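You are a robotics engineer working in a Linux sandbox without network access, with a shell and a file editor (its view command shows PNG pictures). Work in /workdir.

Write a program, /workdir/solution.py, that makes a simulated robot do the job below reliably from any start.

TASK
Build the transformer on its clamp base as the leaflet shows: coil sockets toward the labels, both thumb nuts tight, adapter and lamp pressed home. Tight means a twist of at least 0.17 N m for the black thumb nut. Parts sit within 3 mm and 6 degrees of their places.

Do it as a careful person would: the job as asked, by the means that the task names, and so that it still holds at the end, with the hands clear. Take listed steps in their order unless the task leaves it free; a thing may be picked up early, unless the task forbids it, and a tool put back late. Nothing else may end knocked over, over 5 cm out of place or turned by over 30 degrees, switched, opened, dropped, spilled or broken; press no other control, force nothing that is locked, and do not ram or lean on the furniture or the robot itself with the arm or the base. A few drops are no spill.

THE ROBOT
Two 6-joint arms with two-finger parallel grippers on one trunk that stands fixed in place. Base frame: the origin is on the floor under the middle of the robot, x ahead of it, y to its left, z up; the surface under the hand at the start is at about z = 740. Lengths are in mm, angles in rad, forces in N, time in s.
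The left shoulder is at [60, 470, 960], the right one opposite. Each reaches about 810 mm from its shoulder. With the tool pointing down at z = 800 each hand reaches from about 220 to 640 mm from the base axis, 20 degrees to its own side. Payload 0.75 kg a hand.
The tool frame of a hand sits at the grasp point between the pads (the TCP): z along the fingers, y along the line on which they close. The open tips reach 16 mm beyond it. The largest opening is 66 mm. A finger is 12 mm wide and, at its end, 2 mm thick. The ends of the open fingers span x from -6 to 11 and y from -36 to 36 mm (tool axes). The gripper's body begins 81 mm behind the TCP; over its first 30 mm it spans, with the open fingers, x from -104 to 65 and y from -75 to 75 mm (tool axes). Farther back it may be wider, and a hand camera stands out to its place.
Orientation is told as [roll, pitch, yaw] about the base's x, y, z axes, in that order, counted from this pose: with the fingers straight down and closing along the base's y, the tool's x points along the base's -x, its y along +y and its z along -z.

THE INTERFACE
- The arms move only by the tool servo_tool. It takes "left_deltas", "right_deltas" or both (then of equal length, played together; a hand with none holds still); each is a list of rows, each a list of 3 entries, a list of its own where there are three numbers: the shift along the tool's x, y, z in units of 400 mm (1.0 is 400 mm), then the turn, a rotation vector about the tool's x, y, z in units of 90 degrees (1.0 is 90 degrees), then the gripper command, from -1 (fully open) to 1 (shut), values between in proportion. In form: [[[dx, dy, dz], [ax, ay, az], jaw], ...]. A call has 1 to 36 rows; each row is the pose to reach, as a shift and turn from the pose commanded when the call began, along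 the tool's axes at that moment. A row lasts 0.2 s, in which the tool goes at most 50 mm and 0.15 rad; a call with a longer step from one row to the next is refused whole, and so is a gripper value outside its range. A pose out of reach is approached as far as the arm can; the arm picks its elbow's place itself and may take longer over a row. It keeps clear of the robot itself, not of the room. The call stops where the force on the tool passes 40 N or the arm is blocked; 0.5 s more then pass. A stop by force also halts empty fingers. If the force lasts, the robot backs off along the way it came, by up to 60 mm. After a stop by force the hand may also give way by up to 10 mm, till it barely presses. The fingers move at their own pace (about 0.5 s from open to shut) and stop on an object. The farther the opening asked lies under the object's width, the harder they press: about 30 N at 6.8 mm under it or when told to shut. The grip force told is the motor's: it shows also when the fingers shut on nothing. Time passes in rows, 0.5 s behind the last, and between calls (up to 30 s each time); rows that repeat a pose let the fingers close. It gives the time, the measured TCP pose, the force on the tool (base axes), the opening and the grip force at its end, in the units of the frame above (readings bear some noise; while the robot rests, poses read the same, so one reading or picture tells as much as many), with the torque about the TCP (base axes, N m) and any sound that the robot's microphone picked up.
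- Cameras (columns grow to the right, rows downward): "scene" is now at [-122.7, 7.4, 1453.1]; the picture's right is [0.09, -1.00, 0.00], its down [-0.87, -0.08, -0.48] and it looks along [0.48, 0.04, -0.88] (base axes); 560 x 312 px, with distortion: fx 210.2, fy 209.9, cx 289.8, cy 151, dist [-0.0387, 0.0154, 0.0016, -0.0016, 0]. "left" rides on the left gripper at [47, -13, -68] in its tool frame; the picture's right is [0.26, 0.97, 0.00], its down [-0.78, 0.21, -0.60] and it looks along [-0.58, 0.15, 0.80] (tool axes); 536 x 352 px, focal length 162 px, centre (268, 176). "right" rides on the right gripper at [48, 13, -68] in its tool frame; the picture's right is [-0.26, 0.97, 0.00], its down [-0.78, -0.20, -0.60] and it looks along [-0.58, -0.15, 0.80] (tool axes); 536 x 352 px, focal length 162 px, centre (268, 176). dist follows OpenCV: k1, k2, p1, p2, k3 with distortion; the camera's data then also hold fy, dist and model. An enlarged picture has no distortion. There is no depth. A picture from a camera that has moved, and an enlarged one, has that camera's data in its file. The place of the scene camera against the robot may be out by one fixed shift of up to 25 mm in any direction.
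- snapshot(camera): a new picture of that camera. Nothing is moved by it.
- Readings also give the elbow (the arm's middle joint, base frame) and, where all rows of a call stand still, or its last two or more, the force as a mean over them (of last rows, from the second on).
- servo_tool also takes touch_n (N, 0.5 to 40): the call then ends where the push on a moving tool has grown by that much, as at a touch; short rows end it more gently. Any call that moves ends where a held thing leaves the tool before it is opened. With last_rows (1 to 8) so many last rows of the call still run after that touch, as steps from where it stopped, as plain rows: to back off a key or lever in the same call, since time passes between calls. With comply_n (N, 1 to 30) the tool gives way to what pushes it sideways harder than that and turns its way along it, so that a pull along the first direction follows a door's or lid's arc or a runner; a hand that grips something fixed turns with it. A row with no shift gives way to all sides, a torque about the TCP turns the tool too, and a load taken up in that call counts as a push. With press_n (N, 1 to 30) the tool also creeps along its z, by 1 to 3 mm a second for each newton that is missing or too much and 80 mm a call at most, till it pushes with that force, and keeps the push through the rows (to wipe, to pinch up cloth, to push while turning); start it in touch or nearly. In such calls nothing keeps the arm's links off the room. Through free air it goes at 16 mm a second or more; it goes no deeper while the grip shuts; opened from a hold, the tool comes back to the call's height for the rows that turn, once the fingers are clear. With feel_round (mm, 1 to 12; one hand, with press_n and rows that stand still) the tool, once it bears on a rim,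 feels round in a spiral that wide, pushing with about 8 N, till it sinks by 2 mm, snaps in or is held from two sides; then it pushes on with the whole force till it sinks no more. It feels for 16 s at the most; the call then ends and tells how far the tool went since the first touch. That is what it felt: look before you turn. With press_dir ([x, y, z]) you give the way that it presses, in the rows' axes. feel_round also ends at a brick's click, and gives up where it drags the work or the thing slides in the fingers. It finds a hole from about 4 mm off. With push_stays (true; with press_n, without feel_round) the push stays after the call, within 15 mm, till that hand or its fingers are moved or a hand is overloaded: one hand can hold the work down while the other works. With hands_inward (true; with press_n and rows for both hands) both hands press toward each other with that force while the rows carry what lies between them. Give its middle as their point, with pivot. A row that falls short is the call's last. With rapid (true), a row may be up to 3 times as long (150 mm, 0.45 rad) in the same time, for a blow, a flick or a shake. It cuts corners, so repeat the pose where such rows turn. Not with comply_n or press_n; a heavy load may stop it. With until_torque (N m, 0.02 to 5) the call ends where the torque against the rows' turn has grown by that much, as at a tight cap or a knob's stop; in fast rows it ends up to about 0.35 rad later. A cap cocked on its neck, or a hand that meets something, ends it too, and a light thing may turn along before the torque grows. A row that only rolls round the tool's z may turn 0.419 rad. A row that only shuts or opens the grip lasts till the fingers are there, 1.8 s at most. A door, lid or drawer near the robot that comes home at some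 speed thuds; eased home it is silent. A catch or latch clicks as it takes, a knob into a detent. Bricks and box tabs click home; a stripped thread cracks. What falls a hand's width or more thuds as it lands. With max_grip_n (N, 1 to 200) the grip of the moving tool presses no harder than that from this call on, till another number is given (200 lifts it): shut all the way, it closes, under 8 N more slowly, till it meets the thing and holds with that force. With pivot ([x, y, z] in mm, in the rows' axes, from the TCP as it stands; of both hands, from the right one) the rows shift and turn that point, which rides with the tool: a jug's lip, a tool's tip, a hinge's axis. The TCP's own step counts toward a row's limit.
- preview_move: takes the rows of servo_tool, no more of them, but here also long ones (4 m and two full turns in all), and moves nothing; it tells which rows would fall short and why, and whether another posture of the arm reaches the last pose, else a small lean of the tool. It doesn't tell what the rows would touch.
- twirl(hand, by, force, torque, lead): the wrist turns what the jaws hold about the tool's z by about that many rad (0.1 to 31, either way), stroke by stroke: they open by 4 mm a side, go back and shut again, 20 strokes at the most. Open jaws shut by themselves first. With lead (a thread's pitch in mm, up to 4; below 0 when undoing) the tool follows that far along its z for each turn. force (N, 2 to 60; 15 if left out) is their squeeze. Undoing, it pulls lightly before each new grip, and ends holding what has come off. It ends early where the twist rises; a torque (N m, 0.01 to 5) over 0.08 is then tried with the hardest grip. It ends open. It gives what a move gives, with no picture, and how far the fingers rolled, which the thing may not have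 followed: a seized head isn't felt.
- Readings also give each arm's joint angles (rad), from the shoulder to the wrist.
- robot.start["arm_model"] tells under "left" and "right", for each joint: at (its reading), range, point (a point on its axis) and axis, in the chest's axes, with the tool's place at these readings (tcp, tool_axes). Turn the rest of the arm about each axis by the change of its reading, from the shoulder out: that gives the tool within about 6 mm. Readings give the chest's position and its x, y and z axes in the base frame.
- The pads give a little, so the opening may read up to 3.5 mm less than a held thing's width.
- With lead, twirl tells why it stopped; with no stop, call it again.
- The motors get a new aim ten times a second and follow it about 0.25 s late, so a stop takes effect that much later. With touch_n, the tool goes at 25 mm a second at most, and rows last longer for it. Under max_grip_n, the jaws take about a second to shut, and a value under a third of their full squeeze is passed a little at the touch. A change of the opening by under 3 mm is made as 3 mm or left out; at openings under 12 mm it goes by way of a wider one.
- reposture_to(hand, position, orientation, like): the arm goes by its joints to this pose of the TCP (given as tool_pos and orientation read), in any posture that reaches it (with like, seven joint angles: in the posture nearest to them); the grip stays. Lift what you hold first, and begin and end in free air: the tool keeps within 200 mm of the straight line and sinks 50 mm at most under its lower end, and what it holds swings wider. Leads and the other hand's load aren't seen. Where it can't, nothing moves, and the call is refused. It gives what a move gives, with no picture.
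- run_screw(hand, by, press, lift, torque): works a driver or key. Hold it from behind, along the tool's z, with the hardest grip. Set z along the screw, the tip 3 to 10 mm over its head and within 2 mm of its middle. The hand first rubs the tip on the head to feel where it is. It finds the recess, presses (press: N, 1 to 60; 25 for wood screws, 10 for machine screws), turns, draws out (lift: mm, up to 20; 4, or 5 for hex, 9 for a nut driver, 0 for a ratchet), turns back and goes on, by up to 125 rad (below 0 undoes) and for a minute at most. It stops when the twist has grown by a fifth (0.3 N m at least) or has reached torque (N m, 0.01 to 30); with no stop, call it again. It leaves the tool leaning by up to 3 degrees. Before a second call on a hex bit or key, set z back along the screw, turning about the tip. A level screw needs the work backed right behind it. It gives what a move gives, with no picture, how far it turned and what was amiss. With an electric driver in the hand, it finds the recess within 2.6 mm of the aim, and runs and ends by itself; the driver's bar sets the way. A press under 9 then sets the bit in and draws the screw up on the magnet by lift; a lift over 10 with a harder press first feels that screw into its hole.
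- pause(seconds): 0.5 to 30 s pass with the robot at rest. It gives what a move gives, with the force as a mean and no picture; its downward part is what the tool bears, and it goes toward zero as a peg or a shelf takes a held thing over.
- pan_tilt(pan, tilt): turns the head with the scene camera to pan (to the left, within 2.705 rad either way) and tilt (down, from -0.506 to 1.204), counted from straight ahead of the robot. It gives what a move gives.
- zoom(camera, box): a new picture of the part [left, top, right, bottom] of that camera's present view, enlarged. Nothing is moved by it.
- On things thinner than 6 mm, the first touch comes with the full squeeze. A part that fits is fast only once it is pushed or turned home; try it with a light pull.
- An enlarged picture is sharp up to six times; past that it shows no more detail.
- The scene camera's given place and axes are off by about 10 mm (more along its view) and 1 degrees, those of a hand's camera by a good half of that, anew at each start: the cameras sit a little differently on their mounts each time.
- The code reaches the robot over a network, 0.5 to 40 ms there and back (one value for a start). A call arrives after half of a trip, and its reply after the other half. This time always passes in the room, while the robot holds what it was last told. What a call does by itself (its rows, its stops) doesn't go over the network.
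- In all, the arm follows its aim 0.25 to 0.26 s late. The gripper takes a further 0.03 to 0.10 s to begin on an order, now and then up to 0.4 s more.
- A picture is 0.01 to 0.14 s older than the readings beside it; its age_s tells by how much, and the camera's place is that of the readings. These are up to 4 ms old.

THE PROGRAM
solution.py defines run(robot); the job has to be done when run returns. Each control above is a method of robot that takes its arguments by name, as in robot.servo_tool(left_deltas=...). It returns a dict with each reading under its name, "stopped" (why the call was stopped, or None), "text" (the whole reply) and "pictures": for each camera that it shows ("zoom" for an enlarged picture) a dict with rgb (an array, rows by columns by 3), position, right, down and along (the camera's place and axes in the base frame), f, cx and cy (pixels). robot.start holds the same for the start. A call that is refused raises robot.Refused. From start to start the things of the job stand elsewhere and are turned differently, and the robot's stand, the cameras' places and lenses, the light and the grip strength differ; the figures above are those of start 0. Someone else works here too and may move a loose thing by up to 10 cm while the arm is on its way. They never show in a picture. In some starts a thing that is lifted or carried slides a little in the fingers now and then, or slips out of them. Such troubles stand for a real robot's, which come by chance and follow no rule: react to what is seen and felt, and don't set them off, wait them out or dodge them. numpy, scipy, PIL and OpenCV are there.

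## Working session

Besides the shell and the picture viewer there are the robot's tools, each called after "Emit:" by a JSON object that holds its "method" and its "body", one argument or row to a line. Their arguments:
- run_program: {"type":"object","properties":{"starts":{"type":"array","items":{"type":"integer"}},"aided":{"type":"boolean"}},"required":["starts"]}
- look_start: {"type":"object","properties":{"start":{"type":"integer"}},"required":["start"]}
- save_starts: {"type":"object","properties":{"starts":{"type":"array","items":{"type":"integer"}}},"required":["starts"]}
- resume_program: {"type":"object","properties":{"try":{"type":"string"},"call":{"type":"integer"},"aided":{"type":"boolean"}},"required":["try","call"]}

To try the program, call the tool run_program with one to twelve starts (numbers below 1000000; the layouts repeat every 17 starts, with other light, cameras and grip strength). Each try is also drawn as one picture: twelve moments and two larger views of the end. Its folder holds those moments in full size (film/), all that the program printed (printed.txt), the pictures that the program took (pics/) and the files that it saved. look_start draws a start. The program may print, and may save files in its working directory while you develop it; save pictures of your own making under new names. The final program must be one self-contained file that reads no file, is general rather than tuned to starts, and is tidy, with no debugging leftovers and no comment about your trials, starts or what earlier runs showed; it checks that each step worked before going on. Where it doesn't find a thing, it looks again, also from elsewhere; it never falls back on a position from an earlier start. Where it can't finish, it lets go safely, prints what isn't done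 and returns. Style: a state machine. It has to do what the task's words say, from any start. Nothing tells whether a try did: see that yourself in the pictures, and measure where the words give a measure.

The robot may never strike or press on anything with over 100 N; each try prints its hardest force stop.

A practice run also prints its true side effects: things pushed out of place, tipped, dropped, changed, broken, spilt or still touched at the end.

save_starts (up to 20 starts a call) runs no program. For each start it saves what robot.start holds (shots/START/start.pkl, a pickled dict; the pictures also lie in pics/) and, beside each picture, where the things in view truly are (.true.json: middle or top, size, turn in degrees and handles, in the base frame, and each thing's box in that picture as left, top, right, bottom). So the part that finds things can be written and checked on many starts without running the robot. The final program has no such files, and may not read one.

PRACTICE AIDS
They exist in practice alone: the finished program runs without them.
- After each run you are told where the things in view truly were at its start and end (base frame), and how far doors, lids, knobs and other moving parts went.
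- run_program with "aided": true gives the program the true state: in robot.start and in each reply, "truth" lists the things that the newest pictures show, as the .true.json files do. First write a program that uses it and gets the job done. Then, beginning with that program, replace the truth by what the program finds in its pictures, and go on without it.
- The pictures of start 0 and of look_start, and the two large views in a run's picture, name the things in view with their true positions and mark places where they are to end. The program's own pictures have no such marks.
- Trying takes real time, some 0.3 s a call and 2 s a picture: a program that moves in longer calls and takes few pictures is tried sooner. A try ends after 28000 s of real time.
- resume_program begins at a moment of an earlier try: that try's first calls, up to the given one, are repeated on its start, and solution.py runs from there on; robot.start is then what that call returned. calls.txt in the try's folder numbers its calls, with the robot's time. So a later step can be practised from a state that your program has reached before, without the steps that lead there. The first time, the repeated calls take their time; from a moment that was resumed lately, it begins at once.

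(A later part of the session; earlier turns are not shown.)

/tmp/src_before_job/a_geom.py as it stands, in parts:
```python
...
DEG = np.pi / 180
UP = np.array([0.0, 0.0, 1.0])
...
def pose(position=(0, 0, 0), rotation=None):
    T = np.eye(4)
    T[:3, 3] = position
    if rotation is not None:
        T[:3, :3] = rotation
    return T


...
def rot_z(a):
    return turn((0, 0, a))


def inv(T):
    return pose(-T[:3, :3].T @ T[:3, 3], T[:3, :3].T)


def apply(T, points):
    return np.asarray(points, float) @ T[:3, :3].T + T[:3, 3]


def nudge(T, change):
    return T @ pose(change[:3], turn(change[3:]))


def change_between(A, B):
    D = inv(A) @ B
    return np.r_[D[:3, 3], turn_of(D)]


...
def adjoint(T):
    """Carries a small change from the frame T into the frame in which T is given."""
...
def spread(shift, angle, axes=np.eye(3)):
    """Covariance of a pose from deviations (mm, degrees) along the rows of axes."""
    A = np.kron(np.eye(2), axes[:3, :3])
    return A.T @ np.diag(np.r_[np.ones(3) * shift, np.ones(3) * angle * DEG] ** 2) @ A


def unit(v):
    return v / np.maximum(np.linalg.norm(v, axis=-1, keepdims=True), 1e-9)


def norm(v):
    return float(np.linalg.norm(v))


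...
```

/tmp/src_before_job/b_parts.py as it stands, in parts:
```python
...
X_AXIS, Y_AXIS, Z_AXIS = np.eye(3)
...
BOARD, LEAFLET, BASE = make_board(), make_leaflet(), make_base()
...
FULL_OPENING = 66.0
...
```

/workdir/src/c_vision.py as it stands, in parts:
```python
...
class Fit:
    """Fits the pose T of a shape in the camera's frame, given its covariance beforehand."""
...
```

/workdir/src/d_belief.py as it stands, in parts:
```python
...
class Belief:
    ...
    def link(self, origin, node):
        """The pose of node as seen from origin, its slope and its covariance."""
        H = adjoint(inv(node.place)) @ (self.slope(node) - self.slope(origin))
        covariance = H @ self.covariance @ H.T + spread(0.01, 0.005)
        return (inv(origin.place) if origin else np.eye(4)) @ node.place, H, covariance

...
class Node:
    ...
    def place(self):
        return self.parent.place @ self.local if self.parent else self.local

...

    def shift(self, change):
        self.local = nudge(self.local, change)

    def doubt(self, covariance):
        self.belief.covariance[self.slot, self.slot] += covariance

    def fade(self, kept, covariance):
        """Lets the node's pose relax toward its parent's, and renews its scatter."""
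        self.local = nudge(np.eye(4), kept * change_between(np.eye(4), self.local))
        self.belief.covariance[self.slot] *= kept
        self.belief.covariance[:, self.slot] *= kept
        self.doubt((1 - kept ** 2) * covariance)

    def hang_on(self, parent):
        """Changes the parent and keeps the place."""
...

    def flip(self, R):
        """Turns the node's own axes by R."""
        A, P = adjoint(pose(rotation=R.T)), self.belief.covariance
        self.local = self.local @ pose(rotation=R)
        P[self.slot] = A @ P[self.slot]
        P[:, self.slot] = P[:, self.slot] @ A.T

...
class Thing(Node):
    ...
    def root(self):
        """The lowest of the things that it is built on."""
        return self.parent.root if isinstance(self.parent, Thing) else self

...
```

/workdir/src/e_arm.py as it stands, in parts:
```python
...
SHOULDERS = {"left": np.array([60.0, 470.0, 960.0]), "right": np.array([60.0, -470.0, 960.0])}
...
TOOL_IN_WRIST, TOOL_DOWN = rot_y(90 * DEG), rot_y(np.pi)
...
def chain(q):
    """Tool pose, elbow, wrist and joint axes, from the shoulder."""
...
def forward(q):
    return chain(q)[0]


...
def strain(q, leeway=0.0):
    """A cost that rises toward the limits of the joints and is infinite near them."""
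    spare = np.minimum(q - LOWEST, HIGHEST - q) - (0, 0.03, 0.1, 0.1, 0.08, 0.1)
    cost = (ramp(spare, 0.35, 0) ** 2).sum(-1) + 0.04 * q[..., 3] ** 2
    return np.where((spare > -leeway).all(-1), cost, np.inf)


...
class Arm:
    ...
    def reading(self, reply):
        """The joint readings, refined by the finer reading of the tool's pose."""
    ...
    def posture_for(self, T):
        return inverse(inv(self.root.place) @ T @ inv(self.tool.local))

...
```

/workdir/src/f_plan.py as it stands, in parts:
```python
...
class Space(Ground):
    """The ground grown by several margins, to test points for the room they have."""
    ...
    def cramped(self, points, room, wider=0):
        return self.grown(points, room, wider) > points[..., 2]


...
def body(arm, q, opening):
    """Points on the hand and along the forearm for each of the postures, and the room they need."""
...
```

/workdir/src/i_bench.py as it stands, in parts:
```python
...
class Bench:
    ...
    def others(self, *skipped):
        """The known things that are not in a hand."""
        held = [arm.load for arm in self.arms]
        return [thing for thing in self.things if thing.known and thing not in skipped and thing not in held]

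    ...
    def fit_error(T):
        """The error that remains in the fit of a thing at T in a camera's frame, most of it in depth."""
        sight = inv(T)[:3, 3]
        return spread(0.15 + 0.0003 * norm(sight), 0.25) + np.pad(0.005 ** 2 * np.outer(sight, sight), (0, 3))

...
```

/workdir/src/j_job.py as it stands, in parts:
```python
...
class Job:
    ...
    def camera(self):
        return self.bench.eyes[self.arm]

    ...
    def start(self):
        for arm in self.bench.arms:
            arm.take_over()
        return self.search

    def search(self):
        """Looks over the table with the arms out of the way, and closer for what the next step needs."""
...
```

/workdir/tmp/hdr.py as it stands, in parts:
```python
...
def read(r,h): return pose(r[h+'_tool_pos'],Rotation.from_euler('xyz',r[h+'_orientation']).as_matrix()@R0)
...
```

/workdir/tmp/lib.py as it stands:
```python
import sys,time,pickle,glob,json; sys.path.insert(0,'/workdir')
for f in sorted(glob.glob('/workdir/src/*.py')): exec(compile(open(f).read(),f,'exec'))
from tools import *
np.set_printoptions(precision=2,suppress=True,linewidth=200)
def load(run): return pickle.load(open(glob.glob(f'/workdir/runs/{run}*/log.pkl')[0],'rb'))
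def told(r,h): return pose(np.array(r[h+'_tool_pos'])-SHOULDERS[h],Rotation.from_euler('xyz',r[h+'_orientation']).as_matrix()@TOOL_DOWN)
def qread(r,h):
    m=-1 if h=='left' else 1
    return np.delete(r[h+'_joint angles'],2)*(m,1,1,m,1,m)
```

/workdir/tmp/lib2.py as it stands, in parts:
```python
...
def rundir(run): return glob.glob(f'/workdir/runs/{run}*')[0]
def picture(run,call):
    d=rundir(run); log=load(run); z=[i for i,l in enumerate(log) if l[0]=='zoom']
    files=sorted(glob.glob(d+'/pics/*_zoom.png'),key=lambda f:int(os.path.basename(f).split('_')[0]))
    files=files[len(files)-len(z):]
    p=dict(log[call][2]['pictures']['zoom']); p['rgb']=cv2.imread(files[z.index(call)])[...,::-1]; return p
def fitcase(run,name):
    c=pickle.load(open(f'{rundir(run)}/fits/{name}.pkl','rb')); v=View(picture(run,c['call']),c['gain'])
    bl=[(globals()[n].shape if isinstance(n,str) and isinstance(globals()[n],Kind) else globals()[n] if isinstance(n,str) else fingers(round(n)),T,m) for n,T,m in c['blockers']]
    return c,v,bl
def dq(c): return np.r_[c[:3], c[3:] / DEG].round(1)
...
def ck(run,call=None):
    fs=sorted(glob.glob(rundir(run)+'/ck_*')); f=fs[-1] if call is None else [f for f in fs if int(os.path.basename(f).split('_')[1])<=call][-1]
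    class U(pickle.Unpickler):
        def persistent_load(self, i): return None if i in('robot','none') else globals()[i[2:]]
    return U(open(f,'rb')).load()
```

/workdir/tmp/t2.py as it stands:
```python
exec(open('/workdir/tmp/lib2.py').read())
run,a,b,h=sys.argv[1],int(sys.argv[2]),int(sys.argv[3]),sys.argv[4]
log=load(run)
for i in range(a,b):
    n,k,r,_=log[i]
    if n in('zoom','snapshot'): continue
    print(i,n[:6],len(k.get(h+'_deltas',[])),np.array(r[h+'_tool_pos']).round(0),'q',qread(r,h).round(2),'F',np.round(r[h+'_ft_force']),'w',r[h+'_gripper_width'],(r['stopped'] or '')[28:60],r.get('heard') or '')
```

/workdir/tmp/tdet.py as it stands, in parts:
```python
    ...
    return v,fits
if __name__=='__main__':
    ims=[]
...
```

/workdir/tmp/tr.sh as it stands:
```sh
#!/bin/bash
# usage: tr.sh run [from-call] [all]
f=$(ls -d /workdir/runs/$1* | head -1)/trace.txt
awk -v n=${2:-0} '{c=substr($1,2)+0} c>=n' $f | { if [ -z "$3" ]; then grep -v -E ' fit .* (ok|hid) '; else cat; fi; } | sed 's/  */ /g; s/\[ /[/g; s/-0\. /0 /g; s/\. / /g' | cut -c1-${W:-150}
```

```bash
cd /workdir && cat > tmp/t3.py <<'E'
exec(open('/workdir/tmp/lib2.py').read())
import collections
for run in sys.argv[1:]:
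    log=load(run); t=collections.Counter(); n=collections.Counter()
    for name,k,r,dt in log: key=name+(k.get('camera','')); t[key]+=dt; n[key]+=1
    print(run,{k:(n[k],round(t[k])) for k in t}, [l for l in open(rundir(run)+'/trace.txt') if '==' in l][-1].strip())
E
python tmp/t3.py 030_start0 030_start7 030_start9 030_start2
```

```text
030_start0 {'start': (1, 0), 'reposture_to': (12, 14), 'servo_tool': (719, 1563), 'pan_tilt': (1, 2), 'snapshotscene': (1, 1), 'zoomscene': (232, 152), 'zoomright': (130, 63), 'zoomleft': (193, 91)} [1288 1254s] == report (2067)
030_start7 {'start': (1, 0), 'reposture_to': (6, 6), 'servo_tool': (632, 1174), 'pan_tilt': (1, 1), 'snapshotscene': (1, 1), 'zoomscene': (221, 147), 'zoomright': (120, 56), 'zoomleft': (126, 58)} [1107 1069s] == report (1615)
030_start9 {'start': (1, 0), 'reposture_to': (15, 15), 'servo_tool': (804, 1810), 'pan_tilt': (1, 1), 'snapshotscene': (1, 1), 'zoomscene': (204, 122), 'zoomright': (238, 120), 'zoomleft': (119, 58)} [1382 1366s] == report (2297)
030_start2 {'start': (1, 0), 'reposture_to': (13, 12), 'servo_tool': (151, 327), 'pan_tilt': (1, 1), 'snapshotscene': (1, 1), 'zoomscene': (97, 47), 'zoomright': (6, 3), 'zoomleft': (102, 47)} [371 397s] == report (547)
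```

```bash
cd /workdir && W=160 tmp/tr.sh 030_start9 301 all | sed -n 1,34p; sed -n 1,58p src/b_parts.py; rm -f tmp/a.png; python tools.py tmp/a.png 2 0.8 runs/030_start9/fits/030[346]_*.jpg runs/030_start9/fits/0310_*.jpg runs/030_start9/fits/031[23]_*.jpg
```

```text
[301 376s] fit r thumb nut ok n63 s0.52 v0.75 m6 [0.7 -1 0.2 0.4 1.7 0.8]
[301 376s] in hand [-2.2 0.7 1.5 1.6 0.2 -0.6]
[301 376s] == carry (488)
[301 376s] == align (488)
[303 382s] fit r thumb nut ok n66 s0.53 v0.78 m0 [0.2 -0.1 -0.2 0.1 0.3 0.2]
[303 382s] fit r base hid n12 s0.31 v0.33 m8 [0.2 -2.9 -2.9 -0.1 -0.1 0 ]
[304 382s] fit s base ok n560 s0.77 v0.57 m0 [-0.3 0.3 0.7 0 0 0 ]
[304 382s] fit s thumb nut hid n0 s0.00 v0.00 m0 [0 0 0 0 0 0.]
[304 382s] off seat [-0.3 -0.5 29.9 -0.5 0.3 0 ] F [-12.2, -19.9, -0.3] T[6 -3 34.] y134 t1
[306 384s] fit r thumb nut ok n59 s0.49 v0.76 m0 [0.1 0.1 -0.1 0 0 0 ]
[306 384s] fit r base NO n19 s0.29 v0.36 m6 [2.4 0 2.6 0 -0.2 -0.2]
[307 384s] fit s base ok n558 s0.76 v0.57 m0 [-0.7 -0.1 1 0 0.1 0 ]
[307 384s] fit s thumb nut hid n0 s0.00 v0.00 m0 [0 0 0 0 0 0.]
[307 384s] off seat [0.1 -0.8 22.8 -0.2 0.1 0 ] F [2.2, 3.2, 4.1] T[7 -3 26.] y134 t1
[309 385s] fit r thumb nut ok n66 s0.55 v0.76 m0 [0 -0.1 0.1 0.6 -0.3 0.1]
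[309 385s] fit r base ok n44 s0.59 v0.52 m21 [-2.4 3.7 -2.8 0.7 1.2 0.9]
[310 385s] fit s base ok n553 s0.77 v0.55 m1 [-0.7 -0.3 1 0.1 0.1 -0.2]
[310 385s] fit s thumb nut hid n0 s0.00 v0.00 m0 [0 0 0 0 0 0.]
[310 385s] off seat [3.5 0.2 14.9 0.5 -0.6 0 ] F [-5.1, -10.0, 2.5] T[7 -3 18.] y134 t2
[312 386s] fit r thumb nut ok n64 s0.53 v0.76 m0 [0.1 0.1 -0.2 -0.4 0.4 0 ]
[312 386s] fit r base ok n37 s0.64 v0.40 m2 [0.6 1.1 0.5 0.1 -0.1 0 ]
[313 386s] fit s base ok n549 s0.77 v0.55 m1 [-0.6 -0.3 1 0.1 0.1 -0.1]
[313 386s] fit s thumb nut hid n0 s0.00 v0.00 m0 [0 0 0 0 0 0.]
[313 386s] off seat [1.4 -1.3 15.2 -0.5 -0.4 0 ] F [-15.6, -25.4, -1.2] T[5 -4 18.] y135 t2
[313 386s] == insert (503)
[315 388s] fit r thumb nut ok n66 s0.56 v0.76 m0 [0 0 0 0.1 0 0 ]
[315 388s] fit r base ok n46 s0.67 v0.49 m2 [-0.7 0.4 -0.4 -0.2 0 0 ]
[316 388s] fit s base ok n544 s0.78 v0.54 m0 [-0.6 -0.2 0.9 0 0.1 0 ]
[316 388s] fit s thumb nut hid n0 s0.00 v0.00 m0 [0 0 0 0 0 0.]
[316 388s] off seat [-0.1 0.2 11.5 0 0.2 0 ] F [3.0, 3.5, 5.3] T[3 -2 14.] y134 t1
[318 389s] fit r thumb nut ok n64 s0.52 v0.77 m0 [0 0 0.1 0 -0.1 0 ]
[318 389s] fit r base ok n34 s0.60 v0.41 m1 [-0.4 0.4 0 0.1 0.1 0 ]
[319 389s] fit s base ok n539 s0.79 v0.54 m0 [-0.7 -0.2 1 0 0.1 0 ]
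[319 389s] fit s thumb nut hid n0 s0.00 v0.00 m0 [0 0 0 0 0 0.]


# ---------------------------------------------------------------------------
# The kit. On the board and the base, x runs from the blue label to the red
# one and the labels lie toward -y.
# ---------------------------------------------------------------------------

TABLE_TOP, BOARD_TOP = 740.0, 749.0
POST_X, LEG_X, PIN_X, SOCKET_Y = 82.0, 35.0, 9.5, -36.5
POCKET_FLOOR, STUD_TOP = 14.0, 128.0
SIDES = (-1, 1)
LEVEL = np.eye(3)
HALF_TURN = [LEVEL, rot_z(np.pi)]
BRICK_TURNS = HALF_TURN + [rot_x(np.pi), rot_y(np.pi)]
X_AXIS, Y_AXIS, Z_AXIS = np.eye(3)


class Kind:
    """A sort of thing.

    colours: paints by which it is found.  rests: turns in which it can lie on a table.
    twins: turns that leave it the same.  grips: (point, closing axis, width, cost)."""

    def __init__(self, shape, colours, rests=(LEVEL,), twins=(LEVEL,), grips=(), weight=0.0, balance=(0, 0, 0)):
        self.shape, self.colours, self.rests, self.twins, self.grips = shape, colours, rests, twins, grips
        self.weight, self.balance = weight, np.array(balance, float)
        _, first = np.unique((shape.point / 4).round(), axis=0, return_index=True)
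        boxes = [s.corners for s in shape.solids if not s.smooth]
        self.skin = np.vstack([shape.point[first]] + boxes)


def make_board():
    solids = [box((-310, 310), (-135, 135), (-9, 0), "wood", 0.5), box((185, 285), (74, 106), (0, 20))]
    solids += [box((x - 3.5, x + 3.5), (63, 111), (0, 10)) for x in (-250, -140)]
    return Kind(Shape(solids, step=4), ["wood"])


def make_leaflet():
    tent = Solid([(x, y, z) for x in (-210, 210) for y, z in ((-96, 0), (96, 0), (0, 265))], "white")
    return Kind(Shape([tent], step=5), ["white"])


def make_base():
    solids = [box((-100, 100), (-52, 52), (0, 12), "navy", 1.0)]
    solids += frame((58.7, 24.4), (45.7, 10.7), (12, 30.7), "navy")
    for side in SIDES:
        solids += [lathe(side * POST_X, 0, [(12, 6), (103.3, 6)], "steel"),
                   lathe(side * POST_X, 0, [(103.3, 2.9), (STUD_TOP - 1, 2.9), (STUD_TOP, 1.9)], "steel")]
    marks = [(rectangle((-95.4, 95.4), (-49.3, -26.7), 12), UP, "white", "navy"),
             (rectangle((-92.2, -4.1), (-46.9, -29.2), 12), UP, "blue", "white"),
             (rectangle((4.1, 92.2), (-46.9, -29.2), 12), UP, "red", "white")]
    return Kind(Shape(solids, marks, step=2), ["navy", "red", "white"])


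def make_core():
    solids = [box((-45, 45), (-10, 10), (-35, -15), "iron")]
    solids += [Solid(np.vstack([rectangle((x - r, x + r), (-r, r), z) for z, r in ((-15, 10), (33.8, 10), (35, 8.8))]), "iron")
               for x in (-LEG_X, LEG_X)]
```

View /workdir/tmp/a.png

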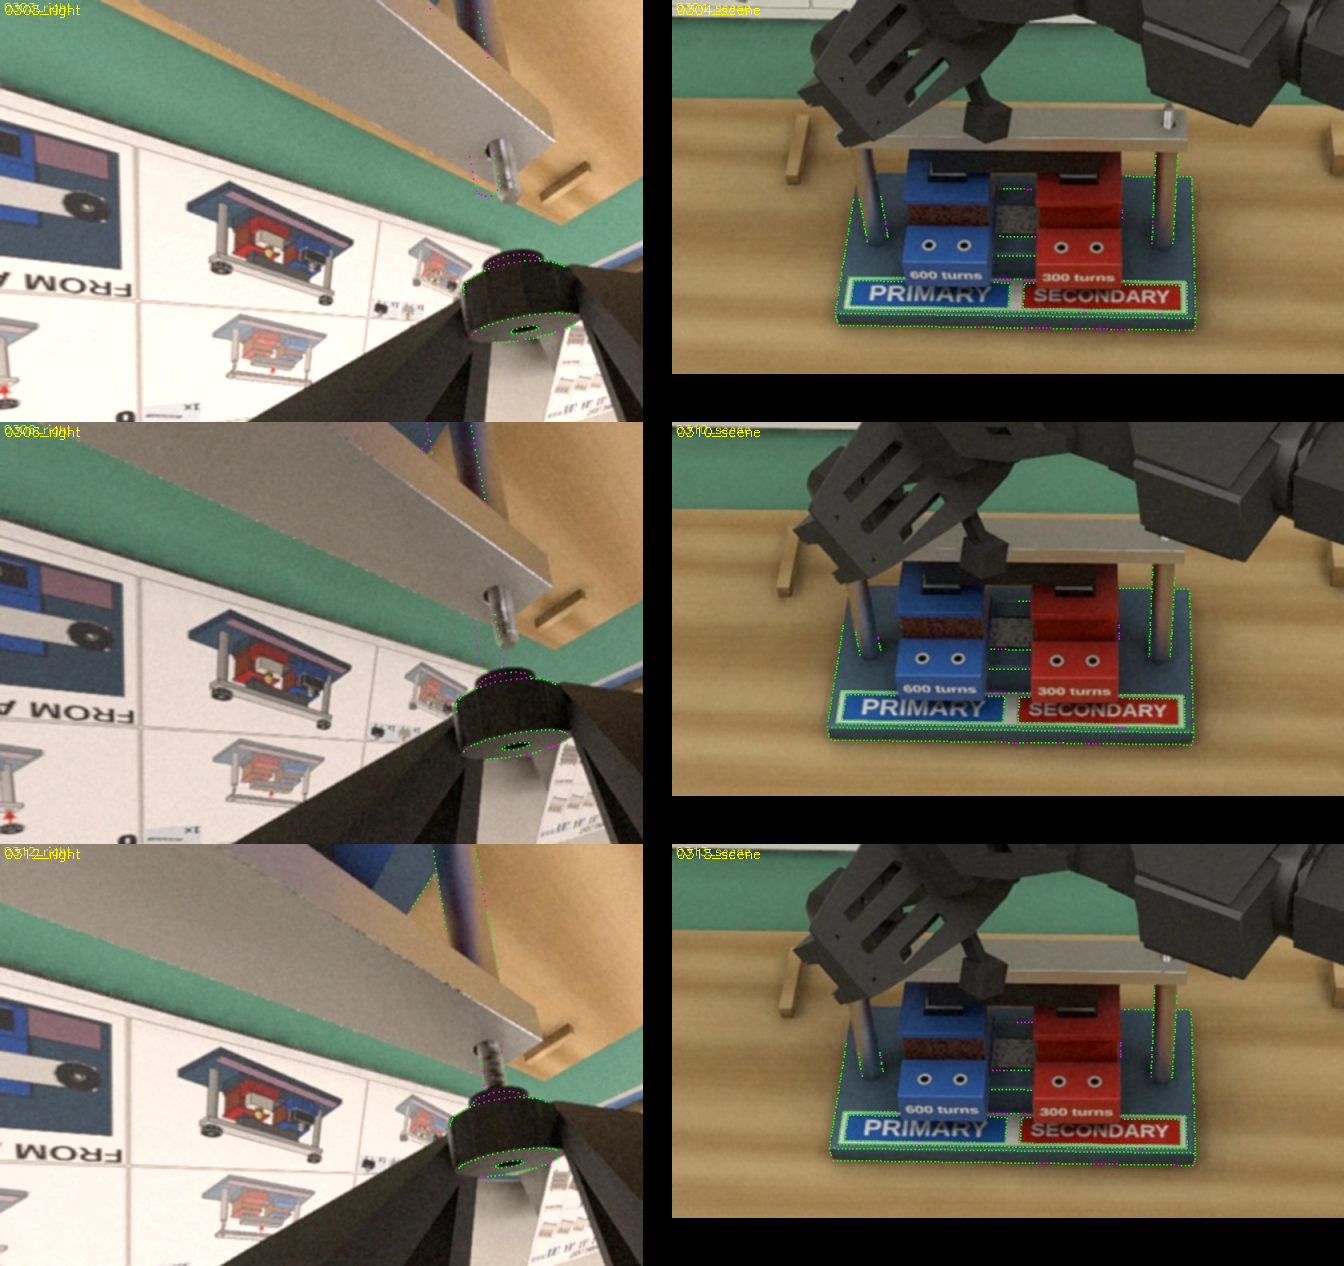

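```bash
cd /workdir && cat > tmp/tflex.py <<'E'
exec(open('/workdir/tmp/lib2.py').read())
from scipy.optimize import least_squares
def collect(run):
    log=load(run); d=rundir(run); out={'left':[],'right':[]}
    t0=[t for t in log[0][2]['truth'] if t['name']=='clamp base'][0]
    B=pose(np.r_[t0['centre'][:2],749],rot_z(t0['yaw']*DEG))
    last={}; state=[]; moved=False; prev={h:qread(log[0][2],h) for h in out}; way={h:np.zeros(6) for h in out}
    class A: pass
    for i,(n,k,r,_) in enumerate(log):
        for t in r.get('truth') or []:
            if t['name']=='clamp base' and (norm(np.array(t['centre'])-t0['centre'])>0.1 or t['yaw']!=t0['yaw']): moved=True
        for h in out:
            if h+'_joint angles' in r:
                a=A(); a.side=h; q=Arm.reading(a,r); way[h]=np.where(abs(q-prev[h])>0.004,np.sign(q-prev[h]),way[h]); prev[h]=q
                last[h]=(q,r[h+'_gripper_width'],r[h+'_finger_force'],way[h].copy(),np.array(r[h+'_ft_force']))
        state.append((dict(last),moved))
    for f in sorted(glob.glob(d+'/fits/*.pkl')):
        c=pickle.load(open(f,'rb'))
        if c['kind']!='BASE' or c['cam']=='scene' or c['support']<0.5 or state[c['call']][1]: continue
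        q,w,ff,wy,F=state[c['call']][0][c['cam']]
        if ff>5: continue
        if out[c['cam']] and norm(out[c['cam']][-1]['q']-q)<0.01: out[c['cam']].pop()
        _,v,bl=fitcase(run,os.path.basename(f)[:-4])
        fit=Fit(v,BASE.shape,c['found'],spread(2,1),bl)
        if fit.count<150: continue
        info=np.linalg.inv(np.linalg.inv(fit.information+1e-3*np.eye(6))+Bench.fit_error(fit.T)*2)
        out[c['cam']].append(dict(call=c['call'],q=q,way=wy,T=fit.T,B=B,L=np.linalg.cholesky(info).T,n=fit.count))
    return out
data={}
for run in sys.argv[1:]:
    for h,v in collect(run).items(): data[run,h]=v; print(run,h,len(v),flush=True)
pickle.dump(data,open('tmp/flex.pkl','wb'))
E
time python tmp/tflex.py 030_start0 030_start2 030_start7 030_start9 029_start0 029_start2 029_start7 029_start9
```

```text
030_start0 left 10
030_start0 right 2
030_start2 left 8
030_start2 right 2
030_start7 left 22
030_start7 right 2
030_start9 left 20
030_start9 right 2
029_start0 left 10
029_start0 right 3
029_start2 left 7
029_start2 right 1
029_start7 left 31
029_start7 right 3
029_start9 left 21
029_start9 right 4
real	0m50.707s
user	1m18.202s
sys	0m0.702s
```

```bash
cd /workdir && cat > tmp/tflex2.py <<'E'
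exec(open('/workdir/tmp/lib2.py').read())
from scipy.optimize import least_squares
data={k:v for k,v in pickle.load(open('tmp/flex.pkl','rb')).items() if len(v)>5}
def lever(q):
    T,elbow,wrist,axes=chain(q); joints=np.array([np.zeros(3),np.zeros(3),elbow,wrist,wrist,wrist])
    return (np.cross((wrist+T[:3,3])/2-joints,UP)*axes).sum(1)/500
groups=sorted({(k[0][4:],k[1]) for k in data}); 
for v in data.values():
    for o in v: o['lev']=lever(o['q'])
S=np.r_[[0.02,0.02,0.02,0.03,0.03,0.04],[4,4,9],[0.6*DEG]*3,[1,1,1],[0.1*DEG]*3]
def resid(x,use,show=False):
    r=[];R=[]
    g=x[:12]
    for k,v in data.items():
        i=groups.index((k[0][4:],k[1])); p=x[12+18*i:30+18*i]; 
        for o in v:
            q=o['q']+p[:6]*S[:6]+use[0]*g[:6]*o['lev']+use[1]*g[6:]*o['way']
            tool=nudge(pose(SHOULDERS[k[1]]),p[12:]*S[12:])@forward(q); cam=tool@nudge(Arm.CAMERAS[k[1]],p[6:12]*S[6:12])
            e=change_between(inv(cam)@o['B'],o['T']); A=adjoint(inv(o['B'])@tool)
            C=np.linalg.inv(o['L'].T@o['L'])+A@spread(0.7,0.2)@A.T
            r.append(np.linalg.solve(np.linalg.cholesky(C),e)); et=np.linalg.solve(A,e); R.append(np.r_[tool[:3,:3]@et[:3],et[3:]/DEG])
    if show: print('   rms at tool',np.sqrt(np.mean(np.array(R)**2,0)),'chi2/n',np.mean(np.array(r)**2))
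    return np.r_[np.concatenate(r),x[12:],g/0.05]
for use in ((0,0),(1,0),(1,1)):
    s=least_squares(resid,np.zeros(12+18*len(groups)),args=(use,),loss='soft_l1',f_scale=2,max_nfev=8,x_scale='jac')
    print(use,round(s.cost,1),'flex',s.x[:6]*1000,'way',s.x[6:12]*1000); resid(s.x,use,True)
    print('   sd',np.sqrt(np.diag(np.linalg.inv(s.jac.T@s.jac)))[:12]*1000)
    for i,g in enumerate(groups): p=s.x[12+18*i:30+18*i]*S; print('   ',g,(p[:6]/DEG).round(1),dq(p[6:12]),dq(p[12:]))
E
time python tmp/tflex2.py
```

```text
(0, 0) 91.3 flex [0. 0. 0. 0. 0. 0.] way [0. 0. 0. 0. 0. 0.]
   rms at tool [0.65 0.81 0.5  0.21 0.25 0.15] chi2/n 0.17561283965667
   sd [50. 50. 50. 50. 50. 50. 50. 50. 50. 50. 50. 50.]
    ('start0', 'left') [ 0.1  0.1 -0.  -1.1 -0.5 -0.5] [-2.1 -1.2  9.  -0.2 -0.2 -0.3] [-1.   1.1 -1.3 -0.   0.1  0. ]
    ('start2', 'left') [-0.3  0.  -0.1  1.  -0.2  0.9] [ -2.5  -4.  -11.9   0.2  -0.1   1. ] [-0.8 -0.5 -0.2  0.1 -0.  -0.1]
    ('start7', 'left') [ 0.3  0.3  0.3 -0.3  1.1 -0.1] [-2.7 -0.6 -5.1  0.  -0.2  0. ] [3.2 1.3 3.2 0.  0.2 0.2]
    ('start9', 'left') [ 0.2 -0.2  0.  -1.1  0.1 -2.9] [ 0.   3.6 -2.  -0.   0.4 -0.4] [-0.   1.2  2.6 -0.2  0.1  0.1]
(1, 0) 89.5 flex [  0.    -0.88  -2.52 -27.16   8.94  -0.  ] way [-0. -0. -0.  0. -0.  0.]
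   rms at tool [0.64 0.79 0.5  0.21 0.24 0.15] chi2/n 0.16944317494487393
   sd [50.    3.61 13.91 26.5  32.72 50.   50.   50.   50.   50.   50.   50.  ]
    ('start0', 'left') [ 0.1  0.1 -0.1 -1.1 -0.6 -0.4] [-2.1 -1.2  9.  -0.2 -0.2 -0.3] [-1.   1.1 -1.1 -0.   0.   0. ]
    ('start2', 'left') [-0.3 -0.1 -0.1  1.  -0.2  0.9] [ -2.4  -4.3 -11.4   0.2  -0.1   1. ] [-0.9 -0.6 -0.   0.  -0.1 -0.1]
    ('start7', 'left') [ 0.3  0.3  0.3 -0.3  1.1 -0.1] [-2.6 -0.6 -5.2  0.  -0.2  0. ] [3.2 1.1 3.3 0.  0.2 0.2]
    ('start9', 'left') [ 0.2 -0.2 -0.  -1.1  0.1 -2.9] [-0.   3.5 -1.9 -0.   0.4 -0.4] [ 0.   1.1  2.8 -0.2  0.1  0.1]
(1, 1) 88.2 flex [  0.    -0.89  -2.52 -26.59   7.95  -0.  ] way [-0.1   0.11  0.05  0.02  0.07 -0.6 ]
   rms at tool [0.63 0.78 0.51 0.21 0.24 0.14] chi2/n 0.1659664373349883
   sd [50.    3.74 14.19 26.88 33.51 50.    0.19  0.25  0.23  0.3   0.3   0.69]
    ('start0', 'left') [ 0.1  0.1 -0.1 -1.2 -0.6 -0.4] [-2.1 -1.3  9.  -0.2 -0.2 -0.3] [-1.   1.2 -1.1 -0.   0.   0. ]
    ('start2', 'left') [-0.3 -0.1 -0.1  1.  -0.2  1. ] [ -2.4  -4.2 -11.5   0.2  -0.1   1. ] [-0.9 -0.6 -0.   0.  -0.1 -0.1]
    ('start7', 'left') [ 0.3  0.3  0.3 -0.3  1.1 -0.1] [-2.6 -0.6 -5.3  0.  -0.2  0. ] [3.3 1.1 3.3 0.  0.2 0.2]
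    ('start9', 'left') [ 0.2 -0.2 -0.  -1.1  0.1 -2.9] [-0.   3.5 -1.9 -0.   0.4 -0.5] [-0.   1.1  2.8 -0.2  0.1  0.1]
real	1m0.259s
user	1m2.945s
sys	0m0.072s
```

```bash
cd /workdir && cp -r src /tmp/src_030 && python - <<'E'
import re
p='src/d_belief.py'; s=open(p).read()
s=s.replace('''    def shift(self, change):
        self.local = nudge(self.local, change)

    def doubt''','''    def shift(self, change):
        self.move_axes(nudge(np.eye(4), change))

    def flip(self, R):
        self.move_axes(pose(rotation=R))

    def move_axes(self, T):
        """Moves the node by T; its doubt stays the same as seen from its parent."""
        A, P = adjoint(inv(T)), self.belief.covariance
        self.local = self.local @ T
        P[self.slot] = A @ P[self.slot]
        P[:, self.slot] = P[:, self.slot] @ A.T

    def doubt''')
a=s.index('    def flip(self, R):\n        """Turns'); b=s.index('    def tie')
s=s[:a]+s[b:]
open(p,'w').write(s)
E
grep -n "def nudge" -A8 src/a_geom.py; grep -n "def change_between" -A8 src/a_geom.py; grep -n "def spread" -A10 src/a_geom.py
cat > tmp/treplay.py <<'E'
exec(open('/workdir/tmp/lib2.py').read())
def say_fit(s,camera,view,node,f,m):
    if VERB: print('   fit',camera.name[0],getattr(node,'name','fingers'),f'n{f.count:.0f} s{f.support:.2f} m{m:.0f}',dq(f.change))
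VERB=0
class Replay:
    class Refused(Exception): pass
    def __init__(s,run):
        s.run=run; s.log=load(run); s.i=0; d=rundir(run)
        s.start=dict(s.log[0][2]); s.start['pictures']={c:dict(p,rgb=cv2.imread(sorted(glob.glob(f'{d}/pics/*_{c}.png'))[0])[...,::-1]) for c,p in s.start['pictures'].items()}
    def __getattr__(s,n):
        def f(**k):
            s.i+=1; name,kk,r,_=s.log[s.i]
            if name!=n: raise StopIteration(f'diverged at {s.i} {name} {n}')
            r=dict(r)
            if n=='zoom': r['pictures']={'zoom':picture(s.run,s.i)}
            if n=='snapshot': r['pictures']={c:dict(p,rgb=np.zeros((9,9,3),np.uint8)) for c,p in r['pictures'].items()}
            return r
        return f
if __name__=='__main__':
  for run in sys.argv[1:]:
    rb=Replay(run); job=Job(rb)
    try: job.start(); job.search()
    except StopIteration as e: print(e)
    b=job.bench; t=[t['centre'] for t in rb.log[0][2]['truth'] if t['name']=='clamp base'][0]
    print(run,'base error',(b.base.place[:2,3]-t[:2]).round(1),'sd',np.sqrt(np.diag(b.belief.link(None,b.base)[2]))[:2].round(1))
    for a in b.arms: print('  ',a.side,'root',dq(change_between(pose(SHOULDERS[a.side]),a.root.place)),'joints',(a.joints.offsets/DEG).round(1),'cam',dq(change_between(a.CAMERAS[a.side],a.camera.local)))
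E
ls runs/030_start2/pics | head -5; time python tmp/treplay.py 030_start0 030_start2 030_start7 030_start9
```

```text
55:def nudge(T, change):
56-    return T @ pose(change[:3], turn(change[3:]))
57-
58-
59-def change_between(A, B):
60-    D = inv(A) @ B
61-    return np.r_[D[:3, 3], turn_of(D)]
62-
63-
59:def change_between(A, B):
60-    D = inv(A) @ B
61-    return np.r_[D[:3, 3], turn_of(D)]
62-
63-
64-def shifted(T, shift):
65-    return pose(T[:3, 3] + shift, T[:3, :3])
66-
67-
77:def spread(shift, angle, axes=np.eye(3)):
78-    """Covariance of a pose from deviations (mm, degrees) along the rows of axes."""
79-    A = np.kron(np.eye(2), axes[:3, :3])
80-    return A.T @ np.diag(np.r_[np.ones(3) * shift, np.ones(3) * angle * DEG] ** 2) @ A
81-
82-
83-def unit(v):
84-    return v / np.maximum(np.linalg.norm(v, axis=-1, keepdims=True), 1e-9)
85-
86-
87-def norm(v):
000_left.json
000_left.png
000_right.json
000_right.png
000_scene.json
030_start0 base error [ 0.2 -2.3] sd [3.4 3.2]
   left root [-0.5  0.6  0.7  0.   0.2  0. ] joints [ 0.2 -0.1 -0.5 -1.4 -0.   0.4] cam [-4.4 -4.1 12.3 -0.5  0.6 -0.8]
   right root [ 0.3 -0.6  1.8 -0.1  0.  -0. ] joints [-0.2 -0.  -0.3  0.7  0.7 -2.9] cam [ 0.7 -0.8  5.6 -1.2 -0.4  1.2]
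030_start2 base error [5.1 3.7] sd [3.4 3.1]
   left root [ 1.3  0.9  1.7  0.1  0.1 -0. ] joints [-0.   0.2 -0.4  1.1  0.3  2.3] cam [ -3.2  -4.7 -11.7  -0.2   0.4  -0.1]
   right root [ 0.3 -0.9 -0.4 -0.   0.1  0.1] joints [ 1.1  0.  -0.3 -0.8 -2.3 -3.6] cam [ 4.1 -0.  -3.5 -0.4 -0.9  0.2]
030_start7 base error [-0.9 -0.1] sd [3.4 3.2]
   left root [ 1.1 -1.4  2.2 -0.   0.1  0.1] joints [ 0.7  0.4 -0.  -0.5  2.  -0.5] cam [-2.1 -1.9 -4.5 -0.3 -0.3  0.2]
   right root [-0.8  0.8  0.6  0.   0.1  0. ] joints [ 0.2 -0.1 -0.2 -0.6  0.2  1.3] cam [ 2.3 -0.5 -8.4 -0.3 -0.4  0.7]
diverged at 25 servo_tool zoom
030_start9 base error [ -0.1 -14. ] sd [6.  6.9]
   left root [0. 0. 0. 0. 0. 0.] joints [0. 0. 0. 0. 0. 0.] cam [0. 0. 0. 0. 0. 0.]
   right root [ 0.4 -0.5  0.8  0.1  0.1 -0.1] joints [-0.8 -0.6  0.7  2.   2.2 -0.4] cam [-0.8 -2.6 12.7 -1.9  1.2  1.5]
real	1m26.702s
user	1m42.039s
sys	0m1.270s
```

```bash
cd /workdir && cat > tmp/t4.py <<'E'
exec(open('/workdir/tmp/lib2.py').read())
for run,call,pt in (('030_start0',854,(442,-12,871)),('030_start2',72,(516,23,798))):
    job=ck(run,call); b=job.bench; space=Space(b.others()); point=np.array(pt,float)
    for arm in b.arms:
      for yaw in (25,65,-10):
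        for distance in (170,220,280):
            R = rot_z(-yaw * DEG * np.sign(SHOULDERS[arm.side][1])) @ TOOL_DOWN
            T = pose(point - R @ apply(arm.camera.local, distance * unit(UP - 0.3 * Y_AXIS)), R)
            q=arm.posture_for(T); points, room = body(arm, q[None], FULL_OPENING)
            c=space.cramped(points, np.maximum(room + 6, 18))
            if distance!=220: print(arm.side,yaw,distance,T[:3,3].round(),q.round(2),strain(q).round(2),c.sum(),points[c][:1].round())
E
python tmp/t4.py
```

```text
left 25 170 [428.  -6. 974.] [-0.92  0.96  0.34  0.    1.84 -0.48] inf 0 []
left 25 280 [ 391.   -0. 1077.] [-0.96  0.8   0.34  0.    2.   -0.52] inf 0 []
left 65 170 [435.   1. 974.] [-0.9   0.96  0.34  0.    1.84  0.24] inf 0 []
left 65 280 [ 410.   30. 1077.] [-0.9   0.79  0.34  0.    2.01  0.23] inf 0 []
left -10 170 [428. -15. 974.] [-0.93  0.96  0.34  0.    1.83 -1.1 ] inf 0 []
left -10 280 [ 393.  -32. 1077.] [-0.99  0.82  0.34  0.    1.98 -1.16] inf 0 []
right 25 170 [428. -15. 966.] [0.89 0.97 0.34 0.   1.83 0.46] inf 0 []
right 25 280 [ 389.  -21. 1069.] [0.94 0.8  0.34 0.   2.   0.51] inf 0 []
right 65 170 [433. -23. 966.] [ 0.88  0.96  0.34  0.    1.83 -0.26] inf 0 []
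right 65 280 [ 407.  -52. 1069.] [ 0.88  0.79  0.34  0.    2.01 -0.25] inf 0 []
right -10 170 [429.  -6. 966.] [0.9  0.97 0.34 0.   1.83 1.08] inf 0 []
right -10 280 [ 394.   11. 1069.] [0.97 0.82 0.34 0.   1.98 1.14] inf 0 []
left 25 170 [518.  24. 883.] [-0.78  1.11  0.34 -0.    1.69 -0.34] inf 7 [[500.  93. 878.]]
left 25 280 [481.  30. 986.] [-0.82  0.94  0.34 -0.    1.86 -0.38] inf 0 []
left 65 170 [518.  23. 883.] [-0.78  1.11  0.34 -0.    1.69  0.35] inf 0 []
left 65 280 [494.  51. 986.] [-0.78  0.94  0.34 -0.    1.86  0.36] inf 0 []
left -10 170 [517.  25. 883.] [-0.78  1.11  0.34  0.    1.69 -0.95] inf 0 []
left -10 280 [483.   9. 986.] [-0.84  0.95  0.34  0.    1.85 -1.01] inf 0 []
right 25 170 [509.  20. 887.] [ 0.84  1.11  0.34 -0.    1.69  0.4 ] inf 0 []
right 25 280 [471.  15. 990.] [ 0.88  0.95  0.34 -0.    1.85  0.44] inf 0 []
right 65 170 [512.  16. 887.] [ 0.83  1.11  0.34 -0.    1.69 -0.3 ] inf 20 [[500. -44. 858.]]
right 65 280 [486. -12. 990.] [ 0.83  0.95  0.34 -0.    1.85 -0.3 ] inf 0 []
right -10 170 [508.  25. 887.] [ 0.85  1.11  0.34 -0.    1.69  1.02] inf 0 []
right -10 280 [474.  43. 990.] [ 0.9   0.97  0.34 -0.    1.84  1.08] inf 0 []
```

```bash
cd /workdir && python tmp/t2.py 030_start9 664 682 right | cut -c1-150;  W=160 tmp/tr.sh 030_start9 669 all | sed -n 1,12p; rm -f tmp/a.png; ls runs/030_start9/fits/06[67]*.jpg; python tools.py tmp/a.png 2 0.7 $(ls runs/030_start9/fits/06[67]*.jpg | tail -2); python - <<'E'
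import pickle,glob
for f in sorted(glob.glob('/workdir/runs/*/log.pkl')):
    try: log=pickle.load(open(f,'rb'))
    except Exception: continue
    n=[(i,l[2].get('stopped')) for i,l in enumerate(log) if 'until_torque' in l[1]]
    if n: print(f,len(n),[x for x in n if x[1]][:3])
E
```

```text
665 servo_ 2 [445. -12. 883.] q [ 0.88  1.    0.54 -0.02  1.53 -1.97] F [14. 17.  8.] w 24.0  
666 servo_ 1 [445. -12. 883.] q [ 0.88  1.    0.54 -0.02  1.53 -1.96] F [12. 14.  6.] w 23.8  
667 servo_ 5 [446. -12. 884.] q [ 0.88  1.01  0.52 -0.02  1.55  0.02] F [16. 19. 10.] w 22.8  
668 servo_ 5 [445. -12. 884.] q [ 0.88  1.01  0.52 -0.02  1.55  2.02] F [-15. -16.  -7.] w 22.8  
669 servo_ 2 [445. -13. 885.] q [ 0.88  1.01  0.51 -0.02  1.56  2.03] F [-14. -16.  -4.] w 41.8  
670 servo_ 7 [446. -12. 886.] q [ 0.88  1.01  0.51 -0.02  1.56 -0.76] F [4. 6. 3.] w 41.8  
671 servo_ 3 [445. -13. 881.] q [ 0.88  1.01  0.53 -0.02  1.54 -1.96] F [12. 14.  4.] w 41.8  
673 servo_ 3 [444. -13. 888.] q [ 0.88  0.96  0.61 -0.03  1.49 -1.97] F [21. 25.  2.] w 41.8  
675 servo_ 2 [443. -12. 888.] q [ 0.88  0.95  0.62 -0.03  1.48 -1.98] F [20. 27.  1.] w 23.5  
676 servo_ 1 [442. -12. 891.] q [ 0.88  0.95  0.61 -0.03  1.49 -1.97] F [-11. -15. -11.] w 23.5  
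677 servo_ 5 [445. -12. 897.] q [ 0.88  0.95  0.58 -0.03  1.51  0.04] F [ 0. -2. -2.] w 22.8  
678 servo_ 5 [438.  -9. 898.] q [ 0.89  0.94  0.6  -0.02  1.51  2.04] F [-15. -14.  -5.] w 12.5  
679 servo_ 2 [441. -10. 900.] q [ 0.89  0.94  0.59 -0.02  1.51  2.04] F [-10. -12.  -4.] w 22.1  
680 servo_ 6 [434. -18. 934.] q [ 0.89  0.89  0.58 -0.02  1.58  2.04] F [14. 16.  1.] w 22.1  
681 servo_ 20 [ 302. -469. 1078.] q [ 0.03 -0.38  1.89 -0.03  1.64  0.05] F [10.  0.  5.] w 22.1  
[672 720s] fit r base ok n152 s0.70 v0.24 m25 [-4.8 0.3 0.5 -0.2 0.3 1.8]
[672 720s] fit r bar ok n85 s0.63 v0.21 m2 [0.4 -0.2 0.3 0 0.2 0.4]
[672 720s] fit r thumb nut ok n92 s0.66 v1.00 m2 [0.5 -0.1 -0.4 0.1 0.2 0.1]
[674 721s] fit r base ok n167 s0.71 v0.27 m13 [0.9 -0.6 -0.3 -0.3 0.1 -1.4]
[674 721s] fit r bar ok n93 s0.64 v0.21 m1 [0.3 -0.4 0 0 0.1 -0.1]
[674 721s] fit r thumb nut ok n90 s0.69 v1.00 m1 [-0.1 -0.3 -0.1 0.1 0.1 0 ]
[678 729s] SETBACK thumb nut it is not between the fingers
[678 729s] == recover (990)
[680 732s] == search (992)
[690 736s] fit s board ok n436 s0.78 v0.94 m0 [1 0.1 -1.3 0 0 -0.2]
[690 736s] fit s leaflet ok n136 s0.86 v1.00 m2 [4.3 0.7 -4.1 -0.2 0.1 0 ]
[690 736s] fit s base ok n538 s0.77 v0.61 m1 [0.2 -0.3 1.6 -0.1 0.2 -0.5]
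runs/030_start9/fits/0660_right.jpg
runs/030_start9/fits/0662_right.jpg
runs/030_start9/fits/0664_right.jpg
runs/030_start9/fits/0672_right.jpg
runs/030_start9/fits/0674_right.jpg
```

View /workdir/tmp/a.png

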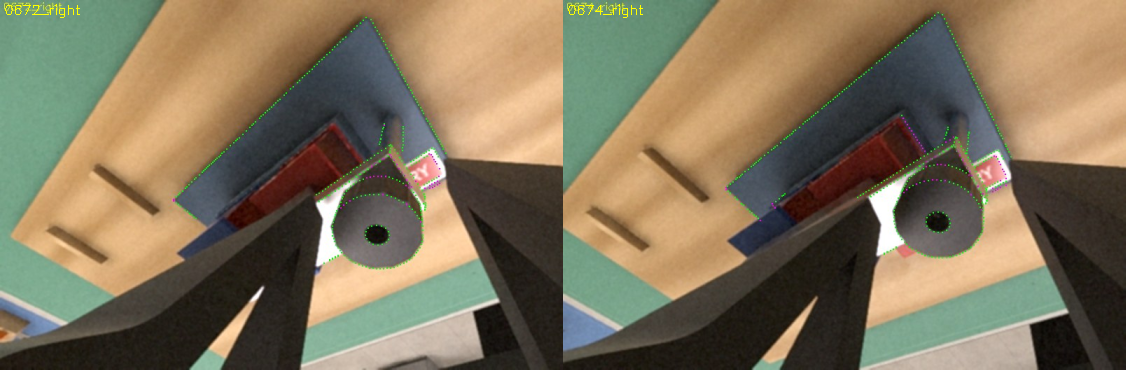

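```bash
cd /workdir && cat > tmp/t5.py <<'E'
exec(open('/workdir/tmp/lib2.py').read())
run,a,b,h=sys.argv[1],int(sys.argv[2]),int(sys.argv[3]),sys.argv[4]
log=load(run)
for i in range(a,b):
    n,k,r,_=log[i]
    if n!='servo_tool': continue
    d=k[h+'_deltas'][-1]
    print(i,len(k[h+'_deltas']),'d',(np.array(d[0])*400).round(1),(np.array(d[1])*90).round(1),'| t',r['clock'],np.array(r[h+'_tool_pos']),'q',qread(r,h).round(3)[[1,2,4,5]],'F',np.round(r[h+'_ft_force']))
E
python tmp/t5.py 030_start9 656 679 right; python - <<'E'
import pickle
log=pickle.load(open('/workdir/runs/030_start9/log.pkl','rb')); print(log[676][2]['text'][:900])
E
```

```text
656 3 d [  1.7  -0.9 -11.8] [1.1 0.3 0.3] | t 704.6 [446.4 -12.6 914.3] q [ 1.02  0.39  1.65 -1.97] F [7. 8. 2.]
659 5 d [-2.5 -0.3  4.4] [ 0.7  0.8 -0.3] | t 706.4 [444.9 -13.  895.3] q [ 0.98  0.53  1.55 -1.97] F [21. 25.  3.]
661 3 d [-3.7  5.8 35.7] [-2.5 -1.1 -0.5] | t 707.7 [443.6 -13.  885.4] q [ 0.98  0.57  1.52 -1.97] F [5. 6. 5.]
663 2 d [ 3.3 -1.2 -6.1] [ 0.6 -0.1  0.4] | t 708.8 [444.1 -12.4 888.6] q [ 0.98  0.55  1.53 -1.97] F [-18. -22.  -4.]
665 2 d [0. 0. 0.] [0. 0. 0.] | t 711.1 [444.8 -11.9 882.8] q [ 1.    0.54  1.53 -1.97] F [14. 17.  8.]
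666 1 d [0. 0. 0.] [0.  0.  0.5] | t 711.8 [444.8 -12.  882.7] q [ 1.    0.54  1.53 -1.97] F [12. 14.  6.]
667 5 d [0. 0. 0.] [  0.    0.  114.6] | t 713.4 [445.7 -11.6 884.1] q [1.01 0.52 1.55 0.02] F [16. 19. 10.]
668 5 d [0. 0. 0.] [  0.   -0.  114.6] | t 714.9 [445.3 -12.4 884.1] q [1.01 0.52 1.55 2.02] F [-15. -16.  -7.]
669 2 d [0. 0. 0.] [0. 0. 0.] | t 716.4 [445.1 -13.1 884.7] q [1.01 0.51 1.56 2.03] F [-14. -16.  -4.]
670 7 d [0. 0. 0.] [  -0.    -0.  -160.6] | t 718.6 [445.6 -12.4 886.5] q [ 1.01  0.51  1.56 -0.76] F [4. 6. 3.]
671 3 d [0. 0. 0.] [ -0.    0.  -68.8] | t 719.7 [445.4 -12.7 880.7] q [ 1.01  0.53  1.54 -1.96] F [12. 14.  4.]
673 3 d [ -0.4  -3.4 -22.2] [ 2.5  1.5 -1.1] | t 721.0 [443.8 -13.2 888.1] q [ 0.96  0.61  1.49 -1.97] F [21. 25.  2.]
675 2 d [0. 0. 0.] [0. 0. 0.] | t 723.5 [443.1 -12.1 888.4] q [ 0.95  0.62  1.48 -1.98] F [20. 27.  1.]
676 1 d [0. 0. 0.] [0.  0.  0.8] | t 724.3 [442.3 -11.9 891.1] q [ 0.95  0.61  1.49 -1.97] F [-11. -15. -11.]
677 5 d [0. 0. 0.] [  0.    0.  114.6] | t 726.3 [445.1 -12.2 897.4] q [0.95 0.58 1.51 0.04] F [ 0. -2. -2.]
678 5 d [0. 0. 0.] [  0.    0.  114.6] | t 729.0 [437.6  -8.9 898.5] q [0.94 0.6  1.51 2.04] F [-15. -14.  -5.]
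clock: 724.3
left_tool_pos: [293.0, 477.3, 1080.5]
left_orientation: [0.024, 0.0, -0.032]
left_ft_force: [2.4, -0.1, 1.3]
left_wrist_torque: [0.03, -0.01, 0.0]
left_gripper_width: 66.0
left_finger_force: 0.0
left_joint angles: [-0.01, -0.414, 0.0, 1.913, -0.024, 1.642, -0.044]
left_elbow: [-6.1, 469.1, 1259.2]
right_tool_pos: [442.3, -11.9, 891.1]
right_orientation: [-0.073, 0.06, 2.852]
right_ft_force: [-11.2, -15.3, -11.0]
right_wrist_torque: [0.13, -0.29, 0.07]
right_gripper_width: 23.5
right_finger_force: 9.0
right_joint angles: [0.885, 0.951, 0.0, 0.606, -0.026, 1.494, -1.969]
right_elbow: [237.0, -254.1, 1086.1]
right joints allow a turn about the tool's z of: [4.887, -1.047]
chest position: [0.1, -0.2, 960.1]
chest axes: [[1.0, 0.0, -0.0001], [0.0, 1.0, -0.0001], [0.0001, 0.0001, 1.0]]
head pan, tilt: [0.0, 0.848]
```

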